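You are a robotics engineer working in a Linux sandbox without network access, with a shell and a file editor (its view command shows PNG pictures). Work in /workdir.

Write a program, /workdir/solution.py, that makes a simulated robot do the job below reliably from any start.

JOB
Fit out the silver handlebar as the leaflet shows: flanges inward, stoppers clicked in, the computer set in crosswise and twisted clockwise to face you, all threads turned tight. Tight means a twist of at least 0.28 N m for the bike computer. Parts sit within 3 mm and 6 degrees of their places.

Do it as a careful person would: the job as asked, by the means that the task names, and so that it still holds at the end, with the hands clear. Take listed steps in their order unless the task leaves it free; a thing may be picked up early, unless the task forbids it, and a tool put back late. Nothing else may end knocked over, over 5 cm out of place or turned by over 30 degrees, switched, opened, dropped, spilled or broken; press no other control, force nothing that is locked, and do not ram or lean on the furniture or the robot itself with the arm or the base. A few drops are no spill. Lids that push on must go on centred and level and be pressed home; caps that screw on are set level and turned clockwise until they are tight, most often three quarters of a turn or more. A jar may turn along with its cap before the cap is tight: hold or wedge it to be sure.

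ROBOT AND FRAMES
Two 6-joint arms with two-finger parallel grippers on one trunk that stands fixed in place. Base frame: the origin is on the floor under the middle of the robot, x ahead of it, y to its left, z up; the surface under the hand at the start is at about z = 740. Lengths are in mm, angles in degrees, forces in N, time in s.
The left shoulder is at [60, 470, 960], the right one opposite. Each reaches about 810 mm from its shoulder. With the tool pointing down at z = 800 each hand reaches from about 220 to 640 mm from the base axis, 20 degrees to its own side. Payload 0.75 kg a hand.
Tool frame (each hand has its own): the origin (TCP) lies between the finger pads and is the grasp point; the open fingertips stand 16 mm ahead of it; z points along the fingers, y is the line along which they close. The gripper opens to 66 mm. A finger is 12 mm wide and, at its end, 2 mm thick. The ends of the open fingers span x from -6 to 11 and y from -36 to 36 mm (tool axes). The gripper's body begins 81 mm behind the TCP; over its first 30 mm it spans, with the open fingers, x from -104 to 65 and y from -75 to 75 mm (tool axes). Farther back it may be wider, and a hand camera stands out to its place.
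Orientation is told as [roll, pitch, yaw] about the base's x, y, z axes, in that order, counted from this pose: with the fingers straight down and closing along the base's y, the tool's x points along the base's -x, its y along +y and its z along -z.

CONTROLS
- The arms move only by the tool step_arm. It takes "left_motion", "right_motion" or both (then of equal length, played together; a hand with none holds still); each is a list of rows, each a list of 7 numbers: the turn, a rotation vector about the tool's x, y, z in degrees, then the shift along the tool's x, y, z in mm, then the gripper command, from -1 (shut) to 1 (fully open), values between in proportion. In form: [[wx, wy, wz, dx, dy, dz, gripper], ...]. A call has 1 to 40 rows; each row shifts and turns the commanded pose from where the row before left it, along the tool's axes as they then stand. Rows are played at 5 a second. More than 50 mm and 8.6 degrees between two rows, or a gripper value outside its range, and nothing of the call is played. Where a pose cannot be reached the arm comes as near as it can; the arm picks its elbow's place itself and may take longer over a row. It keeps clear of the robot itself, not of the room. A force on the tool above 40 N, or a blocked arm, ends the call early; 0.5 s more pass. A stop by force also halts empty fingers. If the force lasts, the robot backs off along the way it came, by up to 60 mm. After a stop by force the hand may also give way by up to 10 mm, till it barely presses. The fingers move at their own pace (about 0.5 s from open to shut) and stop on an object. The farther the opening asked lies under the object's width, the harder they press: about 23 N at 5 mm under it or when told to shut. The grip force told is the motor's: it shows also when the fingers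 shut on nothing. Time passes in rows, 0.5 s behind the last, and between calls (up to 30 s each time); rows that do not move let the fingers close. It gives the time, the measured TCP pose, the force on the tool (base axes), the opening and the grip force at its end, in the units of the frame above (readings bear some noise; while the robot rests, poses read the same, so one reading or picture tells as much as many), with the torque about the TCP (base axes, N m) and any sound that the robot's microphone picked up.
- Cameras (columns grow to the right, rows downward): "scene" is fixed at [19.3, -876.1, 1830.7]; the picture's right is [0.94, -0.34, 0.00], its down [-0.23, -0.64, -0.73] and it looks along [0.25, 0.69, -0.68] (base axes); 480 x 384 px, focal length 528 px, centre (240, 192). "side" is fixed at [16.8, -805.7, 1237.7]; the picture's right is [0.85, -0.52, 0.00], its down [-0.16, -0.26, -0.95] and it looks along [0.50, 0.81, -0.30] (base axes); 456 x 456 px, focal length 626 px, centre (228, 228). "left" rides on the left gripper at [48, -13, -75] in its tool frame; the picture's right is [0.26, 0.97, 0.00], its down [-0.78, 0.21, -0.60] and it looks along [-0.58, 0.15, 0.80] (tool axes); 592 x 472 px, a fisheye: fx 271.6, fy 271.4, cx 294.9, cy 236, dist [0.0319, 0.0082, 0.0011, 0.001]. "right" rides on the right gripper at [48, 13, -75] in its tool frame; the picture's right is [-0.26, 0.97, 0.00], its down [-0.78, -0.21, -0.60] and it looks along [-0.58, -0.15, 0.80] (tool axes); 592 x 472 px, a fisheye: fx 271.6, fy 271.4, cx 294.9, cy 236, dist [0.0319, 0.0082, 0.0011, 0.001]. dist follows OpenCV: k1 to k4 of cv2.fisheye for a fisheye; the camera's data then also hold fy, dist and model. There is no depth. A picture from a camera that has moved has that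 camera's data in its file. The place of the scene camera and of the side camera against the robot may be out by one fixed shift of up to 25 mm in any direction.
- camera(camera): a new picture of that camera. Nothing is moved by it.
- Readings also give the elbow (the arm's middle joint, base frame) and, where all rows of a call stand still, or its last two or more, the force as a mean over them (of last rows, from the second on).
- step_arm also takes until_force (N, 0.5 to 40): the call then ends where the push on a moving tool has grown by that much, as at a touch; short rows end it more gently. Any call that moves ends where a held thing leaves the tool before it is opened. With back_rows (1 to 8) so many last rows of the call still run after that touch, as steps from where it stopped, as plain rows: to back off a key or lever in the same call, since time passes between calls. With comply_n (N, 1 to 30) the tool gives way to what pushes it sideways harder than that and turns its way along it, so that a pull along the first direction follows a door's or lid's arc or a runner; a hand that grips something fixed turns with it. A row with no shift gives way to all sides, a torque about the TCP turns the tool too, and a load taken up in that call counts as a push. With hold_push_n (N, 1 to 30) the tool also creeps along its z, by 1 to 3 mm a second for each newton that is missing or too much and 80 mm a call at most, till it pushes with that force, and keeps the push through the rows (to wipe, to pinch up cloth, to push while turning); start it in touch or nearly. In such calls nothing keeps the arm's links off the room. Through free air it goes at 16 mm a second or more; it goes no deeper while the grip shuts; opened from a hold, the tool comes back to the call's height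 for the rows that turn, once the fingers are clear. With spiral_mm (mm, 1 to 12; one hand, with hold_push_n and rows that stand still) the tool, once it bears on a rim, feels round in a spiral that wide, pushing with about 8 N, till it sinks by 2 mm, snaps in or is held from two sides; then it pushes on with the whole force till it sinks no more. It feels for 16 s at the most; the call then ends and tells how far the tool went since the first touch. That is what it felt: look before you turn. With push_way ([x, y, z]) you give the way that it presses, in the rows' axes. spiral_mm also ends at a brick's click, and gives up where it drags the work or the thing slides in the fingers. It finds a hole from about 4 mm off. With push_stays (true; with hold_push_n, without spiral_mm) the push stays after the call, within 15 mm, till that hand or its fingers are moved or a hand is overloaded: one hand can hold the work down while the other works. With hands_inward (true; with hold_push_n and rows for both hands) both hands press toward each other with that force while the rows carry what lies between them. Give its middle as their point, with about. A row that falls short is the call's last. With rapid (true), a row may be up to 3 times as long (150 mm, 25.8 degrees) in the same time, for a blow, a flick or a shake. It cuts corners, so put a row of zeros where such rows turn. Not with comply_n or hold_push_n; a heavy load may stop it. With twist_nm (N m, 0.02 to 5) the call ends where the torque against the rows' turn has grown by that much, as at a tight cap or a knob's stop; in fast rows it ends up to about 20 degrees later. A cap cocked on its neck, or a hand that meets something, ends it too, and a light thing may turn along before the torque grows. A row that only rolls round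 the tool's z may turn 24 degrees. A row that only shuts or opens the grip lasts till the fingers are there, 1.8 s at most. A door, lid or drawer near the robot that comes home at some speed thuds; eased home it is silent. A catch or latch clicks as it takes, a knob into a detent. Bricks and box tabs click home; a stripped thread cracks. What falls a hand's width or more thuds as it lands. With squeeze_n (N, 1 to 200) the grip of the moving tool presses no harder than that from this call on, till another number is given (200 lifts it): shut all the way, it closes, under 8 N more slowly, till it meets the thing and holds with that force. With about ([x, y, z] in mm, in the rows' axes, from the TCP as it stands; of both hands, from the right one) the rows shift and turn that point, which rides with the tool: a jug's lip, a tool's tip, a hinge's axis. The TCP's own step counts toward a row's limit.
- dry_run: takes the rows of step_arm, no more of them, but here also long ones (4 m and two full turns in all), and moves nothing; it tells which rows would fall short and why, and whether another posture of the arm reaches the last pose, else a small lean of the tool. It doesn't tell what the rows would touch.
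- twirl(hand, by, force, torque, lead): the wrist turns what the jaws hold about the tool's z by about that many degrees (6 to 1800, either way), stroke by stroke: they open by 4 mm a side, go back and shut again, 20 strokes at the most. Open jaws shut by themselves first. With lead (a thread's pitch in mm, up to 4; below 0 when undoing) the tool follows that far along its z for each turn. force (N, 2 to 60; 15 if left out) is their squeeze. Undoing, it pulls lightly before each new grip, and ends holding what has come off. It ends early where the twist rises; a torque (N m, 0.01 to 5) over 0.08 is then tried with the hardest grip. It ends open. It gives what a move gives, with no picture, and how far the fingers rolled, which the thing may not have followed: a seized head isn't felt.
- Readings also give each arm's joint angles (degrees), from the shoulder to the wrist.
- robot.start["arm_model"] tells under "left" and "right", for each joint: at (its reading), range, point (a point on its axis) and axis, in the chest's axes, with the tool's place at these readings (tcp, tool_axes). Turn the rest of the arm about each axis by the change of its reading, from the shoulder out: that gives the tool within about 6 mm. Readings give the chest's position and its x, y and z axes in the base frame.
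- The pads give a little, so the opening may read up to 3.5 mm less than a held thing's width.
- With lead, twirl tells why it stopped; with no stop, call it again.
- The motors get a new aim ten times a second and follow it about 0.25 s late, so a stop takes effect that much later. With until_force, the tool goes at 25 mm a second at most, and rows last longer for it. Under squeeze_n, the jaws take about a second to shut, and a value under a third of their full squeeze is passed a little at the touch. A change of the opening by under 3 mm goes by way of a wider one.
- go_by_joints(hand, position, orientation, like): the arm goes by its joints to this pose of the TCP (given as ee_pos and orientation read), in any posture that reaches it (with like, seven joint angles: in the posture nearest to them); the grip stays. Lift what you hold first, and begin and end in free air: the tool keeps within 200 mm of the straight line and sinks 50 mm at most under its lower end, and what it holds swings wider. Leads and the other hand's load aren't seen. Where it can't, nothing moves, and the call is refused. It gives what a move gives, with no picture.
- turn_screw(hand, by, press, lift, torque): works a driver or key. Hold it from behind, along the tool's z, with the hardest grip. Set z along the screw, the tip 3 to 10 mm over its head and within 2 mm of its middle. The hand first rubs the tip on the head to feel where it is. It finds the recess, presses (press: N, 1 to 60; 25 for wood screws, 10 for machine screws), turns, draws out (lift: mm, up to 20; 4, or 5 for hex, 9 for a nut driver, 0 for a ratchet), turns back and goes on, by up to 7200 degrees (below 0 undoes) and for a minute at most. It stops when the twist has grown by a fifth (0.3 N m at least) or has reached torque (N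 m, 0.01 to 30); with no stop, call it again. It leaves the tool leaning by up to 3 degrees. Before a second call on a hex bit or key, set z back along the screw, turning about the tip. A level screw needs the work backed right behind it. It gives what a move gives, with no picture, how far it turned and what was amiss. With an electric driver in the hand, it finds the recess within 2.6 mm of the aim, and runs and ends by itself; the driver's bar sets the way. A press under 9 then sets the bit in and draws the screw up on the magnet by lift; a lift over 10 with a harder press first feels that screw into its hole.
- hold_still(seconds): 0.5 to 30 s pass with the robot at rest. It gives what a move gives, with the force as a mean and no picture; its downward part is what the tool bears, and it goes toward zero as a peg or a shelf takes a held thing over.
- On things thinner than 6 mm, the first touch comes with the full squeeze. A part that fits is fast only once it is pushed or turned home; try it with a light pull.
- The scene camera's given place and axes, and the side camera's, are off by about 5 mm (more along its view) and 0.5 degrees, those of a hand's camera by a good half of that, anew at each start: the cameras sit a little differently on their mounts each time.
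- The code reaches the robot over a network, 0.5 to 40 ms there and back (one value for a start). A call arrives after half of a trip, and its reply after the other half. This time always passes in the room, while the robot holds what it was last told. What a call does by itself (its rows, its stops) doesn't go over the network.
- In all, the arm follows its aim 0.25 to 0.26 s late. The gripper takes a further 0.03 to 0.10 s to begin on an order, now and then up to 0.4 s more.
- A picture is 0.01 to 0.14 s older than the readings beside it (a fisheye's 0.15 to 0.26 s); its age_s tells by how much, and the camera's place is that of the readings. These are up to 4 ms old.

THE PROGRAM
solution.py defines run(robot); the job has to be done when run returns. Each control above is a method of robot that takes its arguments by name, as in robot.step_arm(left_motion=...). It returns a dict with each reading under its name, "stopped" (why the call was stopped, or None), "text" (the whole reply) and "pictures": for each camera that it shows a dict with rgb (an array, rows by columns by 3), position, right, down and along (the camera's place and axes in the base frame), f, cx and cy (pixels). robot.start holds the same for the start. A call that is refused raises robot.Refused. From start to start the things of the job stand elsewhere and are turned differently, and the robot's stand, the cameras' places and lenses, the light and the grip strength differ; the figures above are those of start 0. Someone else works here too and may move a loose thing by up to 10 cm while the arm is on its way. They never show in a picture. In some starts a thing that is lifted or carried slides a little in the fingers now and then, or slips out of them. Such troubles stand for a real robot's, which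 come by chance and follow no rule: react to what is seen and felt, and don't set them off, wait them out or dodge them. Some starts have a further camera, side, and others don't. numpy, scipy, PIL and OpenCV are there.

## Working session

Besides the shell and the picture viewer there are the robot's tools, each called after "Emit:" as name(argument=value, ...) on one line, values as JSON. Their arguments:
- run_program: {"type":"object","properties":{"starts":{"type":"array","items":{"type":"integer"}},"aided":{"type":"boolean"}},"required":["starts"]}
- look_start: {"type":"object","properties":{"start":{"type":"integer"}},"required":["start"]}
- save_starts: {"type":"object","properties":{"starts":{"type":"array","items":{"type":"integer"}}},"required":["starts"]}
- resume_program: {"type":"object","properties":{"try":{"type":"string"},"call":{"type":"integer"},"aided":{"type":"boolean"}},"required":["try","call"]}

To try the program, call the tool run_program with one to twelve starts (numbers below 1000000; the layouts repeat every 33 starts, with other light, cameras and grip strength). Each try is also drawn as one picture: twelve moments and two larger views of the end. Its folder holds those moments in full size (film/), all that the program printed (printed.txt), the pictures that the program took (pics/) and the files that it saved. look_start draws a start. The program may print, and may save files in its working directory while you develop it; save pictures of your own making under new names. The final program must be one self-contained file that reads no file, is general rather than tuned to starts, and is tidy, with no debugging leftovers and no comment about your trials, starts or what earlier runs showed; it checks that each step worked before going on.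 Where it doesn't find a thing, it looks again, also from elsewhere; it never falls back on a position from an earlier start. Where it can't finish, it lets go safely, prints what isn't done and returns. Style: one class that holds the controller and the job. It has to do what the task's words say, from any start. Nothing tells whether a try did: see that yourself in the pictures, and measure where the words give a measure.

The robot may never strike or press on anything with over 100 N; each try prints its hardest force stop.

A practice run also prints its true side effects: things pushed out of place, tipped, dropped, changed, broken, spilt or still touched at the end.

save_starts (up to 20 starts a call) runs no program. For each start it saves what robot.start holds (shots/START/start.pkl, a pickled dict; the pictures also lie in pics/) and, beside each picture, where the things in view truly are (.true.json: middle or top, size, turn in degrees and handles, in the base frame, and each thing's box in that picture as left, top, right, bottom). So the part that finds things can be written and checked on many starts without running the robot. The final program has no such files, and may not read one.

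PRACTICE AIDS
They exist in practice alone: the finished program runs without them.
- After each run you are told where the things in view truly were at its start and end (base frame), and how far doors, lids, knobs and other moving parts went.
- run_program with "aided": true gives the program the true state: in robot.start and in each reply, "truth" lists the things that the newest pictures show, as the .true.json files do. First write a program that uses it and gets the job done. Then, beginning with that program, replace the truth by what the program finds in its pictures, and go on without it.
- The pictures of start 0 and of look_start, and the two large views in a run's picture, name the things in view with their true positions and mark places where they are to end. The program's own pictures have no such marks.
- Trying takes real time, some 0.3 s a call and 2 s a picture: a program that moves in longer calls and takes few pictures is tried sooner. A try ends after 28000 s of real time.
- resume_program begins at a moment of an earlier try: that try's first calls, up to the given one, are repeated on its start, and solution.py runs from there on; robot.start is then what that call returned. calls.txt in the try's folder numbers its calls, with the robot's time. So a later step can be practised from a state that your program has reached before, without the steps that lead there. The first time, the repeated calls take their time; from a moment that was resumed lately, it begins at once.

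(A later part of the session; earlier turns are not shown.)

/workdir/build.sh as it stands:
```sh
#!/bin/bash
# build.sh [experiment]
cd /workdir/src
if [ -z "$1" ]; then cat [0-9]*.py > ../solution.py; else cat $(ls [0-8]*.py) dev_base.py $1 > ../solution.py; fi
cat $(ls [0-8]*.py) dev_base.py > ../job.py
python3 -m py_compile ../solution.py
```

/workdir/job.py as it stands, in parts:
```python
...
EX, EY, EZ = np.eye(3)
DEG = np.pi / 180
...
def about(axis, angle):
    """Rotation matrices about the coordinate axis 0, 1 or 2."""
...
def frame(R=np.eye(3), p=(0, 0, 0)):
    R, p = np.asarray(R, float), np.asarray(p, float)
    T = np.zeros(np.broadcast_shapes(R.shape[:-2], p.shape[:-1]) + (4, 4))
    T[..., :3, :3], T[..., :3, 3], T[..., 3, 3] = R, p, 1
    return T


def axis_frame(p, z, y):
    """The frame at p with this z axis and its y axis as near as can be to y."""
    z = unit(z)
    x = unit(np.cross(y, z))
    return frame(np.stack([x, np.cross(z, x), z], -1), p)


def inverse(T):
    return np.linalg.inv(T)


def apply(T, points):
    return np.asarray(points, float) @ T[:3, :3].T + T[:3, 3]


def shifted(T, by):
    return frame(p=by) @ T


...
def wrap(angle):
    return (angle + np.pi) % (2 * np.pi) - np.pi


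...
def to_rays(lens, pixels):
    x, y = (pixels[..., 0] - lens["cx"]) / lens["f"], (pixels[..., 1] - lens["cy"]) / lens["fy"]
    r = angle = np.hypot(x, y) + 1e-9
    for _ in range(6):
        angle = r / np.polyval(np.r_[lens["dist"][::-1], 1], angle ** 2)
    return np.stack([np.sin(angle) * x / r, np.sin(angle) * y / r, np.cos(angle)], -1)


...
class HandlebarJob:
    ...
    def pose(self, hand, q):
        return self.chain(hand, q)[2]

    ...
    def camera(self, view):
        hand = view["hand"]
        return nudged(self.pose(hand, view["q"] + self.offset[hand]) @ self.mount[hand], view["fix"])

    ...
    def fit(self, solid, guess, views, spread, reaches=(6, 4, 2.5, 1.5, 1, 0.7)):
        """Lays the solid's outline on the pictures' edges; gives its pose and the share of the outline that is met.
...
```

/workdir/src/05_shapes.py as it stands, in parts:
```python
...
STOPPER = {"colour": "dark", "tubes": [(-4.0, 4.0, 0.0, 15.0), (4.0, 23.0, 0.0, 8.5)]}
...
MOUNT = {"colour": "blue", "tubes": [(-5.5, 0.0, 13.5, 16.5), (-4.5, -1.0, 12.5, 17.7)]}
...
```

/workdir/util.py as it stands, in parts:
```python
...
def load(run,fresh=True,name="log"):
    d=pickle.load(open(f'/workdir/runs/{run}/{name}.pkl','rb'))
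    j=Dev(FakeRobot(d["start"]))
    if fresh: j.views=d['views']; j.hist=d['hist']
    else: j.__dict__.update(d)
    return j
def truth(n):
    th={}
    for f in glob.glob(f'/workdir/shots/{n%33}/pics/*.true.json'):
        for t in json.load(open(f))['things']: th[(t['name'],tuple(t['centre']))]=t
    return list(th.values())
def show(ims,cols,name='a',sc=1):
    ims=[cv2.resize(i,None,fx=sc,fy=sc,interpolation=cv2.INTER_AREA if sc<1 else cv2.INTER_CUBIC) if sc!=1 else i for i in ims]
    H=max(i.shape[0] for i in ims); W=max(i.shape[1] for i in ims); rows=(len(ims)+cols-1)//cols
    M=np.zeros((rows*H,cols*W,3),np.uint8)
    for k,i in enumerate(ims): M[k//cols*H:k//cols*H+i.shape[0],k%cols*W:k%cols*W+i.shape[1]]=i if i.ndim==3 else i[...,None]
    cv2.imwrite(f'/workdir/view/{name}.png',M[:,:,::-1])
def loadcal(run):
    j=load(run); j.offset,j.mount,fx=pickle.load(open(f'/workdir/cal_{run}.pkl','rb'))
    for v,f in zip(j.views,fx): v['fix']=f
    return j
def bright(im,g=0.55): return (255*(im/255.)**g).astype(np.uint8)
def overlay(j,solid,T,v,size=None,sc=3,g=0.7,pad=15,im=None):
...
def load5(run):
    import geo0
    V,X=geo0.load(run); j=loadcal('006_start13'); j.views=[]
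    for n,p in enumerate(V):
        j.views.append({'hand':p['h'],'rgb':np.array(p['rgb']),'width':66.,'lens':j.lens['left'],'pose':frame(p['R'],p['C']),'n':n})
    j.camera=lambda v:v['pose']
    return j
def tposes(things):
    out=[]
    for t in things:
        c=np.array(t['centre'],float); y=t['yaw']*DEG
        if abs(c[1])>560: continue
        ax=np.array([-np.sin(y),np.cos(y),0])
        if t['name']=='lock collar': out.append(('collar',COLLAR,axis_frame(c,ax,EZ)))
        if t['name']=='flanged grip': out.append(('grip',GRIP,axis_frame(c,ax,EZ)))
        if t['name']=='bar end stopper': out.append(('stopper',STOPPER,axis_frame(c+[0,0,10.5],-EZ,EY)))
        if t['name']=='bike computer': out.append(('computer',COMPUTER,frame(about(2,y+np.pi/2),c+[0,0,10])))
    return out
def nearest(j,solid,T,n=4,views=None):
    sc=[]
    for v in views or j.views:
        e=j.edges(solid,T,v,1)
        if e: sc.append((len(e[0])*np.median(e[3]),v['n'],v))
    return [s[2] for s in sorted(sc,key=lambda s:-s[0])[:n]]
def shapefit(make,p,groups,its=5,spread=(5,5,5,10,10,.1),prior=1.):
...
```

```bash
cd /workdir; head -40 runs/015_start13/printed.txt | cut -c1-250; cat runs/015_start13/calls.txt | sed -n 40,75p | cut -c1-200
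```

```text
M [ 562.88 -115.57  885.75] 0.9459459
M [ 565.88 -116.69  881.81] 0.626324
M [ 565.83 -116.73  881.89] 0.69086546
C [ 443.38 -284.77  756.11] 1.0
  STOPPED 56 stopped in row 5 (right hand): the force on the tool passed its limit at 53 N (the readings are from after the stop); the commanded pose is now the me
C [ 443.5  -284.8   756.66] 0.9305556
  STOPPED 59 stopped in row 3 (right hand): the force on the tool passed its limit at 47 N (the readings are from after the stop); the commanded pose is now the me
C [ 443.57 -284.8   757.11] 0.89506173
  STOPPED 62 stopped in row 7 (right hand): the force on the tool passed its limit at 44 N (the readings are from after the stop); the commanded pose is now the me
  STOPPED 63 stopped in row 4 (right hand): the force on the tool passed its limit at 48 N (the readings are from after the stop); the commanded pose is now the me
  STOPPED 64 stopped in row 5 (right hand): the force on the tool passed its limit at 51 N (the readings are from after the stop); the commanded pose is now the me
  STOPPED 65 stopped in row 5 (right hand): the force on the tool passed its limit at 52 N (the readings are from after the stop); the commanded pose is now the me
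at #65 [  1.04   5.27 116.17  -3.85   1.65   4.2 ] F [0.35 6.   4.9 ] w 64.9
0.1
  STOPPED 68 stopped in row 7 (right hand): the force on the tool passed its limit at 51 N (the readings are from after the stop); the commanded pose is now the me
inhand [-0.68 -0.12 -0.25 -0.16  0.51  3.44] 0.3007869
MARK c call 73 t 87.8
z25 [-8.35 -5.77 12.34] [ 0.65  0.7  90.09] F [-1.2, -1.3, 0.5] Tq [-0.06, 0.02, -0.05] ([446.0, -284.0, 750.0], 22.0, 0) []
z20 [-6.26 -4.45 12.79] [ 0.29  0.39 90.12] F [-0.9, 0.1, 0.8] Tq [-0.01, 0.07, 0.01] ([446.0, -284.0, 750.0], 22.0, 0) []
z15 [-3.95 -3.73  7.8 ] [ 0.2   0.39 90.2 ] F [-1.6, -1.4, 0.3] Tq [-0.03, -0.07, -0.01] ([446.0, -284.0, 750.0], 22.0, 0) []
z10 [-3.97 -3.64  7.89] [ 0.2   0.29 90.21] F [-2.0, -1.6, 0.6] Tq [-0.01, -0.06, 0.01] ([446.0, -284.0, 750.0], 22.0, 0) []
z5 [-3.89 -2.71 -7.85] [ 1.1   0.62 90.24] F [-2.4, -1.6, -0.3] Tq [0.05, -0.01, -0.03] ([446.0, -284.0, 750.0], 22.0, 0) []
z0 [-1.92 -2.07 -6.75] [ 0.73  0.51 90.08] F [-3.8, -3.0, -0.2] Tq [0.06, -0.03, 0.06] ([446.0, -284.0, 750.0], 22.0, 0) []
yaw80 [ -0.76  -3.57 -11.3 ] [ 0.83  0.74 80.19] F [8.8, 5.5, 2.3] Tq [-0.02, 0.06, 0.07] ([446.0, -284.0, 750.0], 22.0, 0) []
yaw70 [ -2.19  -2.68 -11.09] [ 0.83  0.72 70.31] F [9.3, 5.3, 2.1] Tq [-0.02, 0.06, 0.06] ([446.0, -284.0, 750.0], 22.0, 0) []
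yaw60 [ -1.37  -3.11 -13.19] [ 0.47  1.25 60.24] F [5.8, 4.2, -0.1] Tq [0.02, -0.03, 0.01] ([446.0, -284.0, 750.0], 22.0, 0) []
yaw50 [ -0.39  -1.01 -13.83] [ 0.41  0.95 50.08] F [8.9, 4.9, 1.4] Tq [-0.03, 0.08, 0.03] ([446.0, -284.0, 750.0], 22.0, 0) []
yaw40 [  0.77  -2.93 -13.31] [ 0.    1.02 40.25] F [3.3, 2.5, -1.0] Tq [0.02, 0.04, 0.04] ([446.0, -284.0, 750.0], 22.0, 0) []
yaw30 [ 1.97 -2.94 -7.31] [-0.08  0.36 30.14] F [-4.2, -3.5, -1.4] Tq [-0.03, 0.06, 0.05] ([446.0, -284.0, 750.0], 22.0, 0) []
yaw20 [ 0.42 -4.42 -7.43] [-0.62  0.69 20.2 ] F [-6.6, -6.2, -2.9] Tq [0.05, -0.02, 0.06] ([446.0, -284.0, 750.0], 22.0, 0) []
yaw10 [  1.14  -2.1  -10.56] [-0.46  0.62  9.93] F [5.0, 3.6, 1.8] Tq [-0.06, 0.05, 0.03] ([446.0, -284.0, 750.0], 22.0, 0) []
yaw0 [ 0.3  -6.54 -6.55] [-0.81  0.46  0.08] F [-2.8, -3.7, -0.7] Tq [0.03, 0.01, 0.04] ([446.0, -284.0, 750.0], 22.0, 0) []
yaw-10 [ -8.44 -12.95 -16.23] [-0.89  0.58 -9.83] F [4.7, 3.3, -0.2] Tq [0.01, -0.04, 0.06] ([446.0, -284.0, 750.0], 22.0, 0) []
yaw-20 [-16.48 -21.13  -5.39] [ -0.35  -0.15 -19.95] F [-5.1, -4.0, -0.5] Tq [0.05, 0.02, 0.07] ([446.0, -284.0, 750.0], 22.0, 0) []
yaw-30 [-27.07 -31.13 -33.73] [ -2.14   0.34 -30.1 ] F [6.3, 4.7, 0.3] Tq [0.0, 0.05, 0.02] ([446.0, -284.0, 750.0], 22.0, 0) []
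yaw-40 [-33.39 -38.43 -25.25] [ -0.91  -0.33 -39.93] F [6.0, 4.6, 0.5] Tq [0.02, -0.07, 0.0] ([446.0, -284.0, 750.0], 22.0, 0) []
open [-34.23 -37.93 -17.4 ] [ -0.35  -0.22 -40.51] F [6.0, 4.6, 0.5] Tq [0.02, -0.07, 0.0] ([446.0, -284.0, 750.0], 22.0, 0) []
up [-46.2  -51.96  16.69] [ -1.46  -0.32 -39.83] F [6.0, 4.6, 0.5] Tq [0.02, -0.07, 0.0] ([446.0, -284.0, 750.0], 22.0, 0) []
40 33.6 s camera
41 49.1 s step_arm
42 51.3 s step_arm
43 53.9 s step_arm
44 54.6 s step_arm
45 54.6 s camera
46 58.1 s step_arm
47 58.9 s step_arm
48 58.9 s camera
49 60.9 s step_arm
50 61.6 s step_arm
51 61.7 s camera
52 64.3 s step_arm
53 66.0 s step_arm
54 66.8 s step_arm
55 66.8 s camera
56 68.4 s step_arm
57 69.7 s step_arm
58 69.7 s camera
59 71.0 s step_arm
60 71.7 s step_arm
61 71.7 s camera
62 73.6 s step_arm
63 75.0 s step_arm
64 76.3 s step_arm
65 77.6 s step_arm
66 77.7 s camera
67 79.2 s step_arm
68 81.1 s step_arm
69 82.5 s step_arm
70 83.2 s step_arm
71 83.2 s camera
72 86.2 s step_arm
73 87.8 s step_arm
74 89.9 s step_arm
75 89.9 s camera
```

View /workdir/runs/015_start13/film.png

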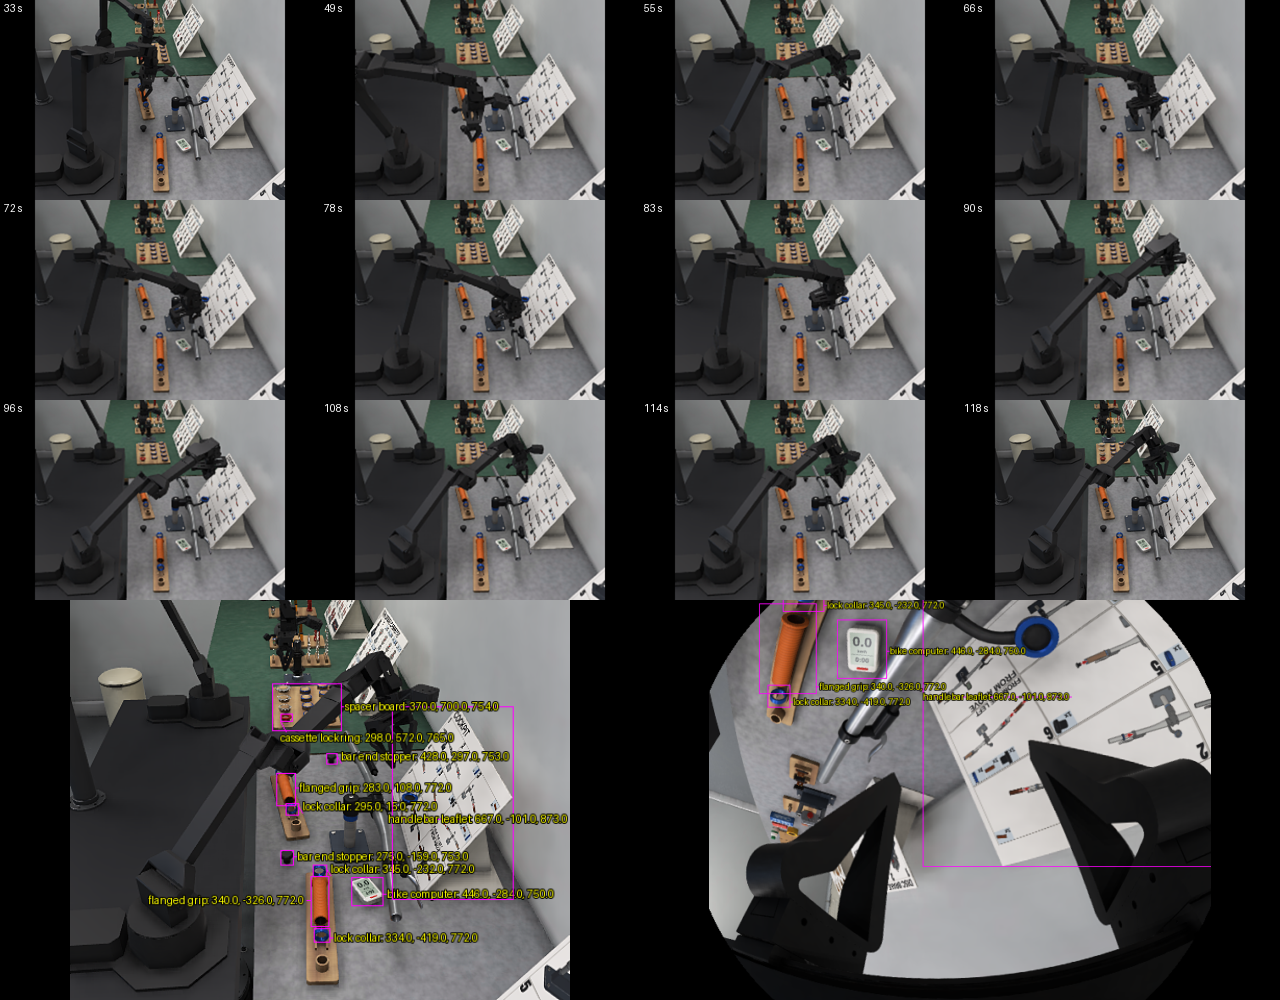

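```bash
cd /workdir; python3 - <<'E'
from util import *
M=pickle.load(open('mounts.pkl','rb'))
for n in range(33):
    th=truth(n); m=np.array(M[n]); s=''
    for t in th:
        c=np.array(t['centre'])
        if t['name']=='handlebar leaflet': s+=' leaflet %s %s'%(c[:2]-m,t['yaw'])
        if t['name']=='bike computer': s+=' comp %s az %d'%(c[:2]-m,wrap((t['yaw']+90)*DEG)/DEG)
    o=[(t['name'],np.array(t['centre'])-[*m,0],t['size']) for t in th if abs(t['centre'][1]-m[1])>480]
    print(n,m,s, min([abs(x[1][1]) for x in o if x[1][1]<0],default=0), min([abs(x[1][1]) for x in o if x[1][1]>0],default=0))
names={}
for n in range(33):
    for t in truth(n):
        if abs(t['centre'][1]-M[n][1])>480: names[t['name']]=(np.array(t['centre'])-[*M[n],0],t['size'],t['foot_top_z'])
for k,v in names.items(): print(k,*v)
E
```

```text
0 [670  85]  comp [-265.  -11.] az 54 546.0 687.0
1 [570 -15]  comp [-289.  106.] az -62 leaflet [ 90. -79.] -98.0 0 0
2 [ 620 -115]  comp [-309. -197.] az 104 leaflet [ 50. 118.] -95.0 0 0
3 [620  85]  comp [-295.   30.] az -48 546.0 0
4 [620  35]  comp [-144. -214.] az -82 0 0
5 [620 -15]  comp [-307.   99.] az -15 0 0
6 [570 -15]  comp [-265.  -74.] az -123 leaflet [ 88. 102.] -83.0 0 671.0
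7 [620  35]  comp [-303. -215.] az -90 0 0
8 [620 -65]  comp [-298.  -44.] az -105 leaflet [ 60. -21.] -74.0 0 0
9 [620 -65]  comp [-311. -132.] az -63 0 0
10 [570 -15]  comp [-270.   12.] az 150 leaflet [109.  57.] -88.0 0 0
11 [ 670 -115]  comp [-303.   -8.] az 54 0 0
12 [670 -65]  comp [-265.   22.] az -79 leaflet [ 51. -87.] -90.0 0 0
13 [ 570 -115]  comp [-124. -169.] az 112 0 0
14 [620  35]  comp [-133. -184.] az 108 leaflet [  90. -119.] -87.0 0 0
15 [570 -15]  comp [-212.   15.] az 94 0 0
16 [620 -65]  comp [-322.  191.] az -99 0 0
17 [570 -15]  comp [-275.   -9.] az 81 leaflet [54. 52.] -82.0 0 0
18 [670 -65]  comp [-300. -192.] az -109 0 0
19 [620 -15]  comp [-309. -265.] az -65 0 0
20 [620 -15]  comp [-305. -202.] az -17 0 0
21 [620 -15]  comp [-221.  294.] az 103 leaflet [ 51. -58.] -98.0 0 0
22 [ 670 -115]  comp [-238.   58.] az 49 0 0
23 [620  35]  comp [-277.   54.] az 104 leaflet [ 63. -32.] -77.0 0 0
24 [ 570 -115]  comp [-248.  -17.] az -170 leaflet [ 60. -78.] -96.0 0 0
25 [620 -15]  comp [-296. -100.] az 143 leaflet [ 66. -44.] -98.0 0 0
26 [620  35]  comp [-303.   46.] az 47 0 0
27 [620 -15]  comp [-254.  -23.] az -108 0 0
28 [570 -15]  comp [-257.  -36.] az 54 leaflet [84. 33.] -102.0 0 0
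29 [620  35]  comp [-326.   53.] az 90 leaflet [99. 37.] -96.0 0 0
30 [570 -15]  comp [-249.   -8.] az 99 leaflet [57. 24.] -78.0 0 0
31 [ 620 -115]  comp [-127. -166.] az -6 0 0
32 [620 -15]  comp [-256.   55.] az -162 0 0
finned pad [-170. -598.  771.] [11.0, 36.0, 39.0] [752.0, 791.0]
pad board [-170. -570.  752.] [110.0, 80.0, 24.0] [740.0, 764.0]
pin board [-170. -840.  754.] [110.0, 130.0, 28.0] [740.0, 768.0]
cassette lockring [-272.  687.  765.] [40.0, 40.0, 10.0] [760.0, 770.0]
brake leaflet [ 109. -705.  873.] [420.0, 193.0, 265.0] [740.0, 1005.0]
sprocket spacer [-120.  671.  767.] [41.0, 40.0, 2.0] [766.0, 768.0]
```

```bash
cd /workdir; python3 - <<'E'
import re
s=open('src/05_shapes.py').read()
open('src/05_shapes.py','w').write(s.rstrip('\n')+'\n\n\n')
E
cat > src/06_room.py <<'E'
def block(T, half, radius=0.0):
    """An obstacle: a box around T whose outline in T's x and y is widened by the radius."""
    return np.r_[inverse(T)[:3].ravel(), half, radius]


def rod(a, b, radius):
    a, b = np.asarray(a, float), np.asarray(b, float)
    return block(axis_frame((a + b) / 2, b - a, (0.3, 0.5, 0.8)), (0, 0, np.linalg.norm(b - a) / 2), radius)


def blocks_of(solid, T):
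    return [block(T @ frame(p=(start + end) / 2 * EZ), (*solid.get("core", (0, 0)), (end - start) / 2), outer)
            for start, end, _, outer in solid["tubes"]]


def distances(blocks, points):
    """From each point to the nearest obstacle; below zero inside it."""
    blocks = np.asarray(blocks, np.float32)
    rows = blocks[:, :12].reshape(-1, 3, 4)
    flat = points.reshape(-1, 3).astype(np.float32)
    x, y, z = (np.abs(rows[:, k, :3] @ flat.T + rows[:, k, 3:]) - blocks[:, 12 + k, None] for k in range(3))
    side = np.hypot(np.maximum(x, 0), np.maximum(y, 0)) + np.minimum(np.maximum(x, y), 0) - blocks[:, 15, None]
    gap = np.hypot(np.maximum(side, 0), np.maximum(z, 0)) + np.minimum(np.maximum(side, z), 0)
    return gap.min(0).reshape(points.shape[:-1])


def balls_of(solid, T):
    """Balls (x, y, z, radius) that stand in for a carried solid."""
    x, y = solid.get("core", (0, 0))
    ring = np.unique([(i * x, j * y) for i in (-1, 0, 1) for j in (-1, 1)], axis=0)
    balls = []
    for start, end, _, outer in solid["tubes"]:
        radius = min(outer, max((end - start) / 2, 4))
        spokes = about(2, np.arange(8) * np.pi / 4)[:, :2, 0] * (outer - radius) if outer > radius + 1 else np.zeros((1, 2))
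        for z in np.linspace(min(start + radius, (start + end) / 2), max(end - radius, (start + end) / 2), int((end - start) / 14) + 1):
            balls += [(*(apply(T, (*(c + s), z))), radius) for c in ring for s in spokes]
    return np.array(balls)


# The hand as balls (x, y, z, radius) in the tool frame; a finger's y counts outward from its pad.
FINGER_BALLS = np.array([(x, y, z, r) for xs, y, z, r in (
    ((-0.5, 8), 1.2, 13.5, 1.5), ((-1, 8.5), 2.3, 8.5, 2.5), ((-1.5, 9), 3.3, 3, 3.4), ((-2, 10), 5, -4, 4.6),
    ((-2, 11), 7.5, -13, 6.5), ((-2, 12), 11, -27, 9), ((-5, 18), 13, -47, 12), ((-3, 14), 15, -64, 13)) for x in xs])
HAND_BALLS = np.array([(x, y, -86, 12) for x in (-26, 10) for y in (-44, -22, 0, 22, 44)]
                      + [(x, y, z, 7) for x in (-31, -8, 15) for y in (-69, -58, 58, 69) for z in (-82, -90)]
                      + [(50, y, -80, 16) for y in (-13, 13)] + [(40, 0, -105, 24), (0, 0, -115, 33), (0, 0, -148, 34), (0, 0, -195, 40)]
                      + [(x, y, -115, 21) for x in (-92, -65, -38) for y in (-15, 15)])


def stand_blocks(S):
    """The stand with the bar and its levers; S lies in the middle of the computer mount's top."""
    rods = [((-135, 0, -140), (-135, 0, 12), 21), ((-135, 0, -15), (-58, 0, -15), 19), ((-80, -23, -15), (-80, 23, -15), 23),
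            ((-80, -38, -15), (-80, -24, -15), 21), ((-62, -31, -11), (-28, -28, -11), 7), ((-32, -29, -11), (-10, -8, -11), 7),
            ((0, 0, -14), (0, 0, 0), 18), ((-80, -75, -15), (-80, 75, -15), 16)]
    for side in (-1, 1):
        rods += [(np.multiply(a, (1, side, 1)), np.multiply(b, (1, side, 1)), radius) for a, b, radius in (
            ((-80, 70, -15), (-80, 125, -15), 14), ((-80, 120, -15), (-105, 358, -15), 11.5), ((-89, 208, -15), (-91, 225, -15), 16),
            ((-88, 216, -17), (-50, 216, -27), 11), ((-55, 163, -25), (-52, 228, -27), 13), ((-48, 220, -30), (-43, 306, -47), 7))]
    return [rod(apply(S, a), apply(S, b), radius) for a, b, radius in rods] + [block(S @ frame(p=(-135, 0, -140)), (52, 62, 8))]


def rest_blocks(G):
    """The rest that bears a grip at G (z toward the flange, y up): board, two rails and a cup."""
    return [block(G @ frame(p=(0, -26, -37)), (30, 6, 150)), rod(apply(G, (0, -20, -165)), apply(G, (0, 1, -165)), 14),
            *(block(G @ frame(p=(x, -16, 0)), (1.5, 4.5, 108)) for x in (-10, 10))]


E
cat >> util.py <<'E'
def render(j,v,blocks,box=None,sc=2,g=.6):
    x0,y0,x1,y1=box or (0,0,592,472)
    px=np.stack(np.meshgrid(np.arange(x0,x1,1.),np.arange(y0,y1,1.)),-1); C=j.camera(v); R=(to_rays(v['lens'],px)@C[:3,:3].T).reshape(-1,3); t=np.full(len(R),10.); act=np.arange(len(R))
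    for _ in range(40):
        d=np.concatenate([distances(blocks,C[:3,3]+R[a]*t[a,None]) for a in np.array_split(act,max(1,len(act)//20000))]); t[act]+=d; act=act[(d>.05)&(t[act]<900)]
        if not len(act): break
    t=np.minimum(t,900).reshape(px.shape[:2]).astype(np.float32)
    e=(np.abs(cv2.Laplacian(t,cv2.CV_32F))>3)&(t<=cv2.blur(t,(3,3)))
    im=cv2.resize(bright(v['rgb'],g)[y0:y1,x0:x1],None,fx=sc,fy=sc,interpolation=cv2.INTER_CUBIC)
    ys,xs=np.nonzero(e); im[ys*sc+sc//2,xs*sc+sc//2]=(0,255,0)
    cv2.putText(im,str(v.get('n','')),(2,12),0,.45,(255,255,0),1)
    return im
E
./build.sh e5.py; cat > t9.py <<'E'
from util import *
j=load('015_start13',False)
h='right'
V=j.views
print(len(V))
M=frame(p=[567.5,-117,877])
for dz in (-4,0,4):
  for solid in (MOUNT,):
    T,sh=j.fit(solid,shifted(M,[0,0,dz]),V[20:23],[5,5,5,1,1,.1]); print(T[:3,3],sh)
show([overlay(j,MOUNT,T,v,size=400) for v in V[20:23]]+[overlay(j,MOUNT,T,v,size=400) for v in nearest(j,MOUNT,T,3,V[:20])],3)
E
python3 t9.py
```

```text
50
[ 565.87 -116.71  881.81] 0.68781286
[ 565.86 -116.73  881.85] 0.6908518
[ 565.85 -116.73  881.86] 0.6908586
```

View /workdir/view/a.png

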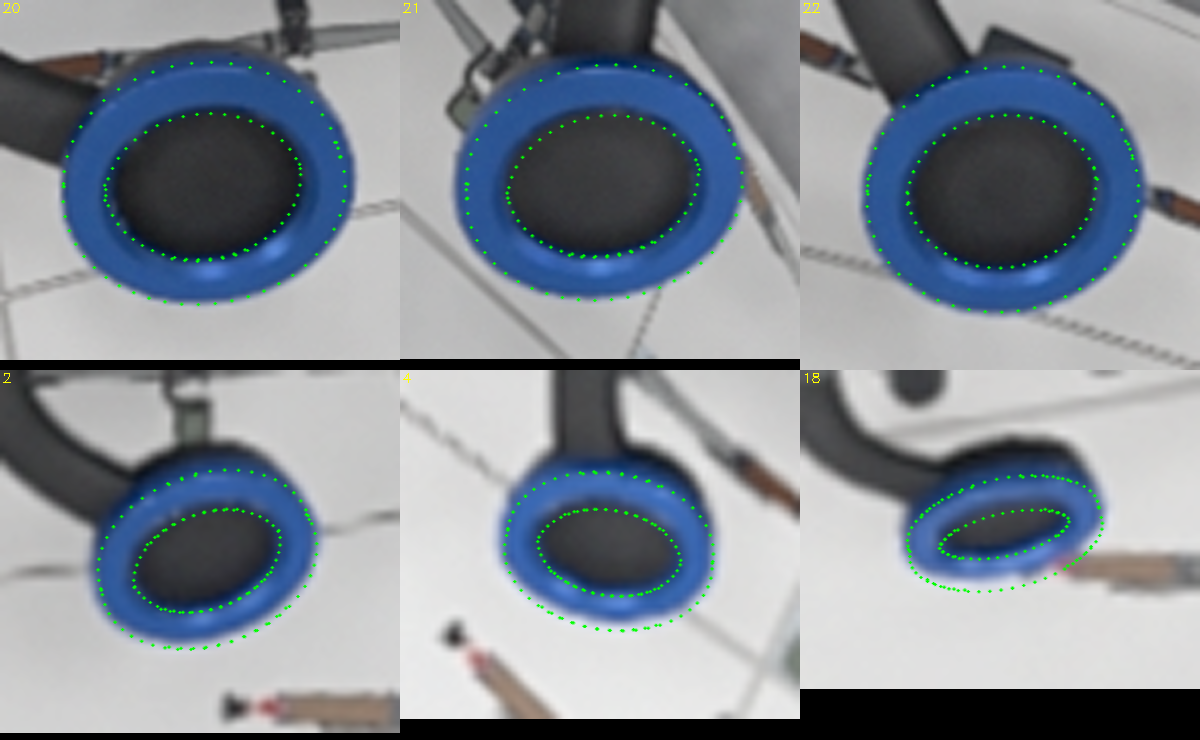

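```bash
cd /workdir; cat > t9.py <<'E'
from util import *
def mk(p):
    ro,ri,h=p; w=(ro-ri)/2
    return {"colour":"blue","tubes":[(-h+h/2*(1-np.sin(a)),-h/2*(1-np.sin(a)),ri+w*(1-np.cos(a)),ro-w*(1-np.cos(a))) for a in np.radians([20,60])]}
G=[]
j=load('015_start13',False); T=frame(p=[566,-117,880]); G.append([j,T,j.views[20:23]+nearest(j,MOUNT,T,5,j.views[:20])])
for run,m in (('005_start1',(570,-15)),('005_start7',(620,35))):
    j=load5(run); T=frame(p=[*m,880]); V=nearest(j,MOUNT,T,10); T,sh=j.fit(MOUNT,T,V,[5,5,5,1,1,.1]); print(T[:3,3],sh); G.append([j,T,V])
p=shapefit(mk,[18.3,12,6],G,its=6,spread=(5,5,5,1,1,.1))
print(mk(p))
for j,T,V in G: print(T[:3,3],j.fit(mk(p),T,V,[5,5,5,1,1,.1])[1])
show([overlay(j,mk(p),T,v,size=250) for j,T,V in G for v in V[:5]],5)
E
python3 t9.py
```

```text
[570.48 -13.72 882.6 ] 0.892969
[612.55  35.31 881.37] 0.88093895
[19.01 12.38  5.41] +- [0.04 0.05 0.12] median px 0.25
{'colour': 'blue', 'tubes': [(np.float64(-3.629242116176984), np.float64(-1.7793832822217854), np.float64(12.579174509084062), np.float64(18.811693432449133)), (np.float64(-5.046316196482917), np.float64(-0.36230920191585253), np.float64(14.037306944571444), np.float64(17.35356099696175))]}
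[ 566.74 -116.39  879.69] 0.85594904
[570.7  -13.69 882.5 ] 0.9015654
[612.48  35.37 881.46] 0.9032393
```

View /workdir/view/a.png

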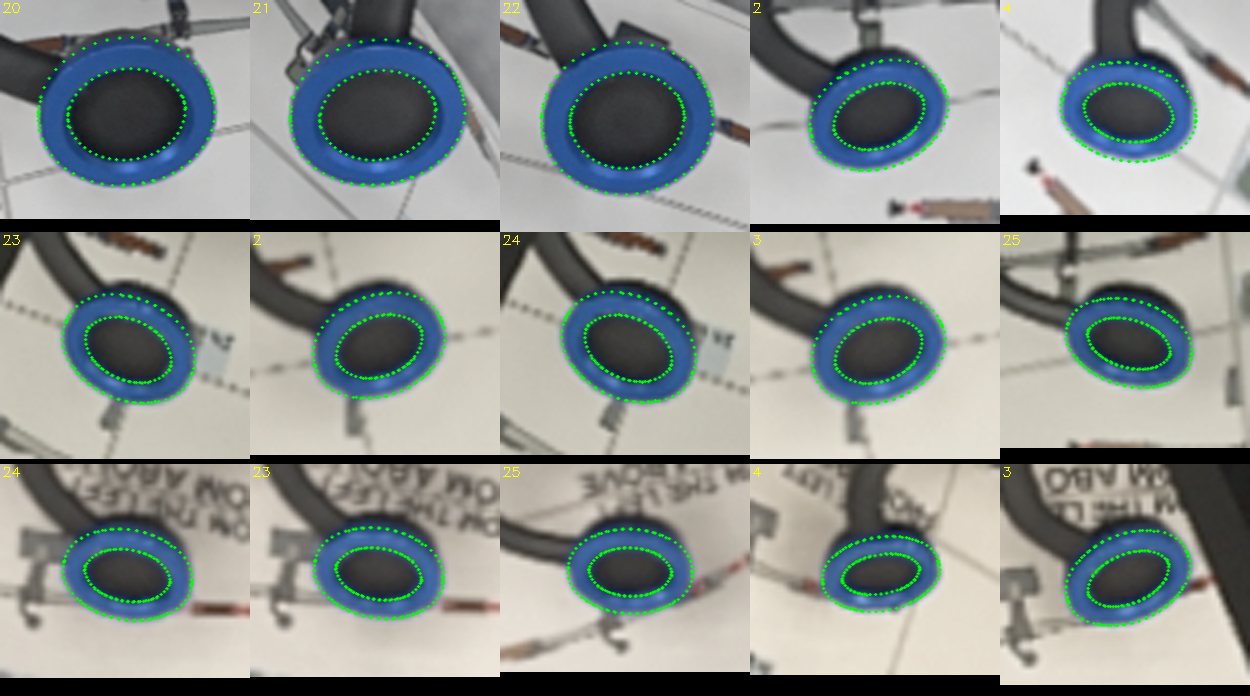

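```bash
cd /workdir; sed -i 's|^MOUNT = .*|MOUNT = {"colour": "blue", "tubes": [(-3.6, -1.8, 12.6, 18.8), (-5.0, -0.4, 14.0, 17.35)]}|' src/05_shapes.py; ./build.sh e5.py; cat > t9.py <<'E'
from util import *
j=load('014_start13',False); print([(v['n'],v['call'],v['width']) for v in j.views[20:]])
ims=[]
C=axis_frame([274,-160,762],-EZ,EY); C,sh=j.fit(STOPPER,C,j.views[20:24],[5,5,5,1,1,.1]); print(C[:3,3],sh)
for v in j.views[20:24]: ims.append(overlay(j,STOPPER,C,v,size=300,g=.5))
for v in j.views[24:26]: ims.append(overlay(j,STOPPER,j.pose('right',v['q']+j.offset['right'])@j.I,v,size=300,g=.5))
for n in (13,24,0,3,41,55):
    j=loadcal(f'006_start{n}')
    for name,S,T in tposes(truth(n)):
        if name!='stopper': continue
        V=nearest(j,S,T,4); T2,sh=j.fit(S,T,V,[5,5,5,1,1,.1]); print(n,T[:3,3],T2[:3,3],sh)
        for v in V[:1]: ims.append(overlay(j,S,T2,v,size=300,g=.5))
show([i for i in ims if i is not None],5)
E
python3 t9.py
```

```text
[(20, 46, 60.2), (21, 49, 60.2), (22, 52, 60.2), (23, 55, 46.2), (24, 60, 28.3), (25, 64, 28.2), (26, 66, 28.2), (27, 69, 28.0), (28, 71, 28.0), (29, 73, 28.0), (30, 75, 28.0), (31, 80, 0.2), (32, 83, 0.2), (33, 85, 0.2), (34, 87, 0.2), (35, 89, 0.2), (36, 91, 0.2), (37, 93, 0.2), (38, 95, 0.2), (39, 98, 0.2)]
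[ 273.01 -158.46  762.05] 0.66378415
13 [428.  297.  763.5] [425.79 295.51 764.4 ] 0.72259575
13 [ 275.  -159.   763.5] [ 273.24 -160.03  761.91] 0.82429254
24 [281.   14.  763.5] [283.51  10.64 762.96] 0.8616352
24 [ 445.  -217.   763.5] [ 444.94 -220.66  764.18] 0.79468566
0 [419.  508.  763.5] [413.38 508.29 761.9 ] 0.65910184
0 [383.  -91.  763.5] [378.56 -90.01 760.15] 0.78550255
3 [318.  387.  763.5] [309.23 393.35 760.93] 0.8271353
3 [ 362.  -248.   762.5] [ 362.93 -241.28  756.19] 0.4059596
41 [485.  142.  763.5] [492.93 141.56 759.76] 0.75399363
41 [ 338.  -459.   763.5] [ 346.88 -459.1   761.44] 0.8726708
55 [348.  110.  763.5] [350.75 109.46 761.29] 0.82649726
55 [ 403.  -531.   763.5] [ 405.   -532.38  764.26] 0.68736064
```

View /workdir/view/a.png

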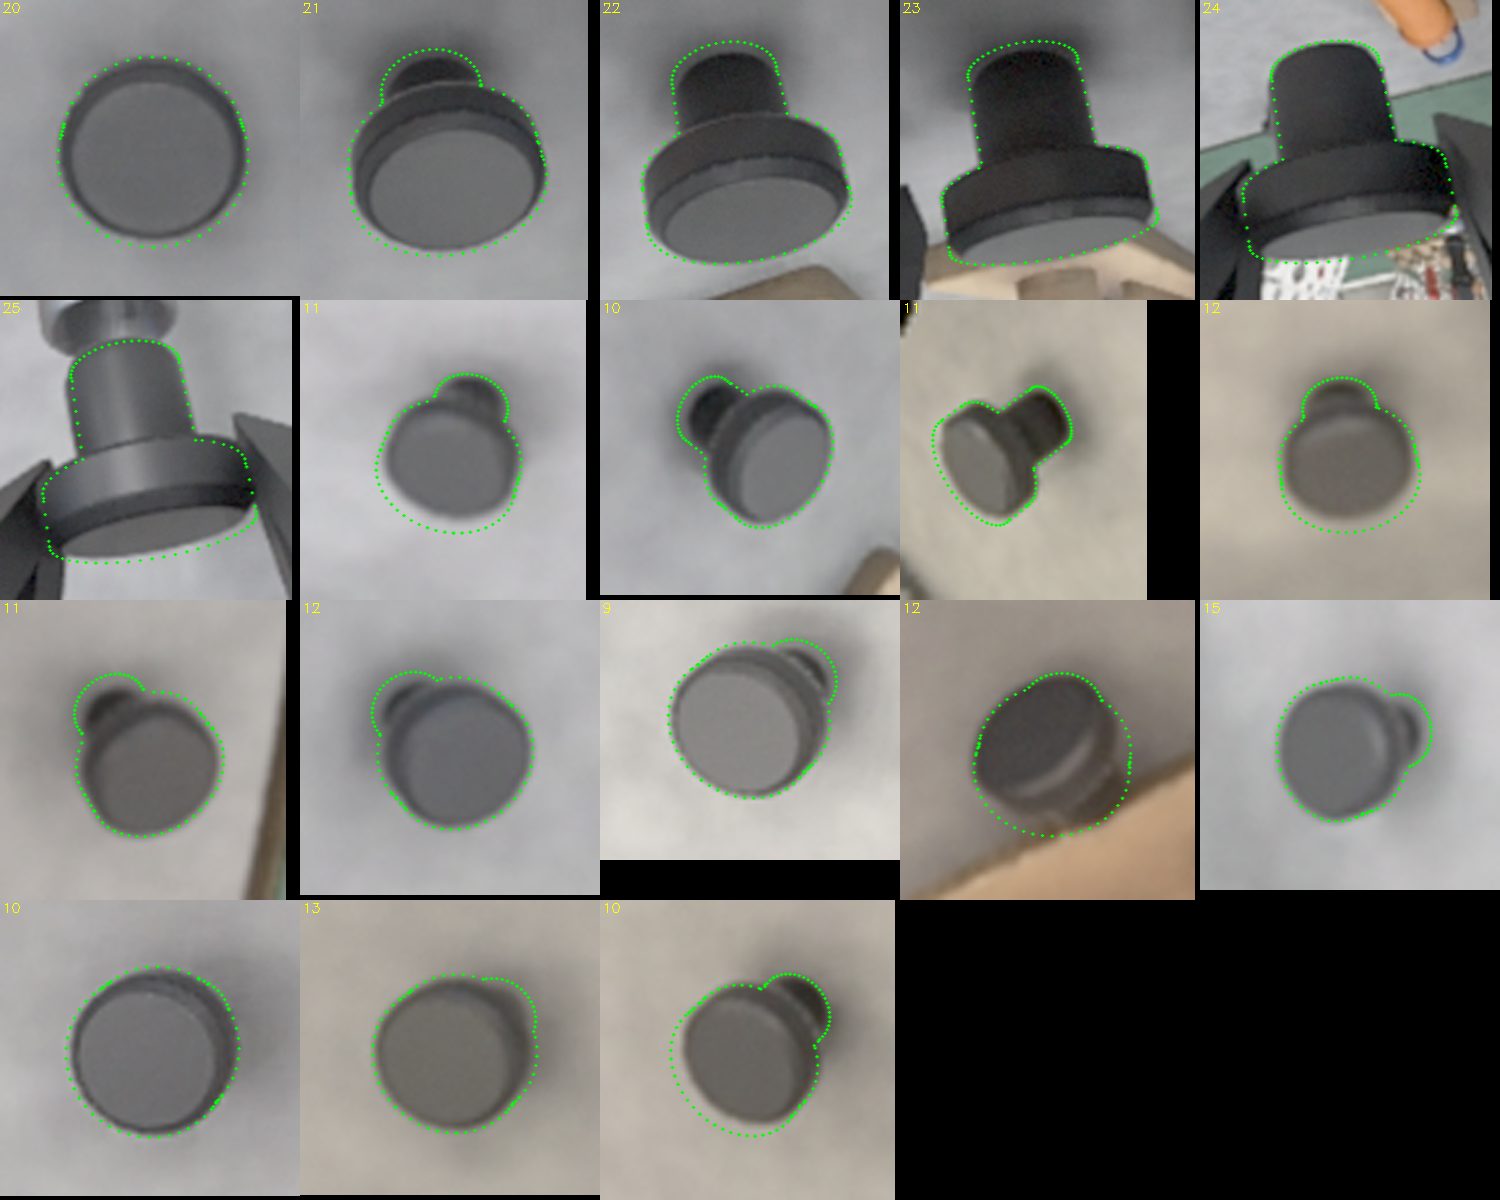

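```bash
cd /workdir; cat > t9.py <<'E'
from util import *
def mk(p):
    rt,rh,c,u,rs,e,re=p
    return {"colour":"dark","tubes":[(-5.5,c,0,rt),(c,u,0,rh),(u,e,0,rs),(e,21.5,0,re)]}
G=[]
for run in ('014_start13','012_start13','013_start13'):
    try: j=load(run,False)
    except Exception as e: print(e); continue
    print(run,[(v['n'],v['width']) for v in j.views[20:27]])
j=load('014_start13',False)
G.append([j,axis_frame([273,-158.5,761.5],-EZ,EY),j.views[20:24]])
for n in (13,24,0,41,55):
    k=loadcal(f'006_start{n}')
    for name,S,T in tposes(truth(n)):
        if name!='stopper': continue
        V=nearest(k,S,T,4); T2,sh=k.fit(S,T,V,[5,5,5,1,1,.1]); G.append([k,T2,V])
p=shapefit(mk,[13,14.9,-3,3,8.5,19,7],G,its=7,spread=(5,5,5,1,1,.1))
print(np.round(mk(p)['tubes'],2))
for k,T,V in G: print(T[:3,3],k.fit(mk(p),T,V,[5,5,5,1,1,.1])[1])
ims=[overlay(j,mk(p),G[0][1],v,size=300,g=.5) for v in j.views[20:24]]
for v in j.views[24:26]:
    T0=j.pose('right',v['q']+j.offset['right']); F,sh=j.fit(mk(p),T0@j.I,[v],[2,2,2,5,5,.1]); print((inverse(T0)@F)[:3,2:].T,sh); ims.append(overlay(j,mk(p),F,v,size=300,g=.5))
v=j.views[23]; print((inverse(j.pose('right',v['q']+j.offset['right']))@G[0][1])[:3,2:].T)
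show(ims,3)
E
python3 t9.py
```

```text
014_start13 [(20, 60.2), (21, 60.2), (22, 60.2), (23, 46.2), (24, 28.3), (25, 28.2), (26, 28.2)]
012_start13 [(20, 60.2), (21, 60.2), (22, 60.2), (23, 46.0)]
[Errno 2] No such file or directory: '/workdir/runs/013_start13/log.pkl'
[13.19 14.72 -3.57  2.34  8.48 18.85  6.8 ] +- [0.13 0.03 0.16 0.19 0.06 0.2  0.12] median px 0.14319039013752138
[[-5.5  -3.57  0.   13.19]
 [-3.57  2.34  0.   14.72]
 [ 2.34 18.85  0.    8.48]
 [18.85 21.5   0.    6.8 ]]
[ 272.81 -158.84  761.26] 0.80946374
[425.76 295.49 760.96] 0.9786618
[ 273.22 -160.16  762.11] 0.9938068
[283.58  10.84 761.24] 0.9971014
[ 444.96 -220.62  760.73] 0.9436554
[413.35 507.82 762.76] 0.9820654
[378.55 -90.1  760.75] 0.9831884
[492.34 141.96 760.87] 0.9972145
[ 346.76 -458.64  761.33] 0.9890411
[350.63 109.41 761.57] 0.9906078
[ 404.95 -532.21  760.88] 0.9868456
[[0.67 0.01 0.74]
 [3.11 0.32 4.77]] 0.8462673
[[ 0.67 -0.01  0.74]
 [ 3.79  0.32  4.74]] 0.8564154
[[ 0.69  0.    0.73]
 [ 3.54 -0.57  5.4 ]]
```

View /workdir/view/a.png

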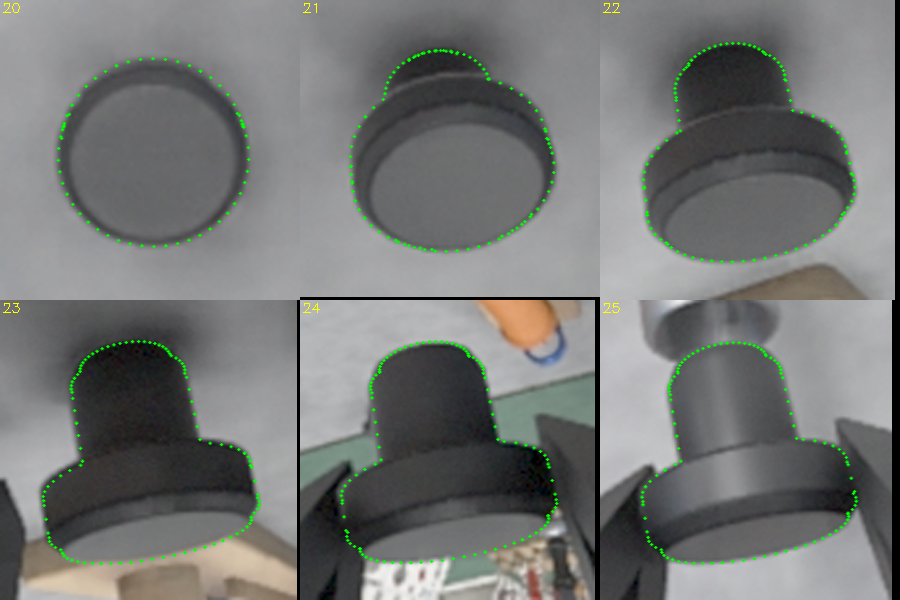

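```bash
cd /workdir; python3 - <<'E'
import re
s=open('src/05_shapes.py').read()
s=re.sub(r'(?m)^STOPPER = .*','STOPPER = {"colour": "dark", "tubes": [(-4.9, -3.0, 0.0, 13.2), (-3.0, 3.0, 0.0, 14.7), (3.0, 19.5, 0.0, 8.5), (19.5, 22.1, 0.0, 6.8)]}',s)
open('src/05_shapes.py','w').write(s)
E
sed -i 's/c+\[0,0,10.5\]/c+[0,0,9]/' util.py; ./build.sh e5.py; cat > t9.py <<'E'
from util import *
j=load('015_start13',False)
S=frame(p=[566.7,-116.4,878.5]); B=stand_blocks(S)
for name,so,T in tposes(truth(13)):
    if name=='grip':
        T,sh=j.fit(so,T,nearest(j,so,T,4,j.views[:20]),[5,5,5,5,5,.1]); T=axis_frame(T[:3,3],T[:3,2]*np.sign(T[1,2]),EZ); B+=rest_blocks(T)
show([render(j,j.views[k],B,(60,0,540,330),sc=2) for k in (2,12,14,18)],2,sc=.8)
h='right'
for r,aim,q in j.hist:
    if r['stopped']:
        T=j.pose(h,q[h]+j.offset[h]); d=distances(B,apply(T,HAND_BALLS[:,:3]))-HAND_BALLS[:,3]; print(T[:3,3],d.min(),HAND_BALLS[d.argmin()])
E
python3 t9.py
```

```text
[ 438.05 -280.82  879.45] 49.133811950683594 [ 50 -13 -80  16]
[ 438.17 -283.37  878.85] 44.389991760253906 [ 50 -13 -80  16]
[ 438.17 -283.91  878.29] 42.11862564086914 [ 50 -13 -80  16]
[ 437.78 -284.27  877.95] 40.01382064819336 [ 50 -13 -80  16]
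[ 437.9  -284.53  877.61] 38.42079162597656 [ 50 -13 -80  16]
[ 438.06 -285.2   877.19] 37.22230911254883 [ 50 -13 -80  16]
[ 440.91 -284.24  846.73] 6.976743698120117 [ 50 -13 -80  16]
```

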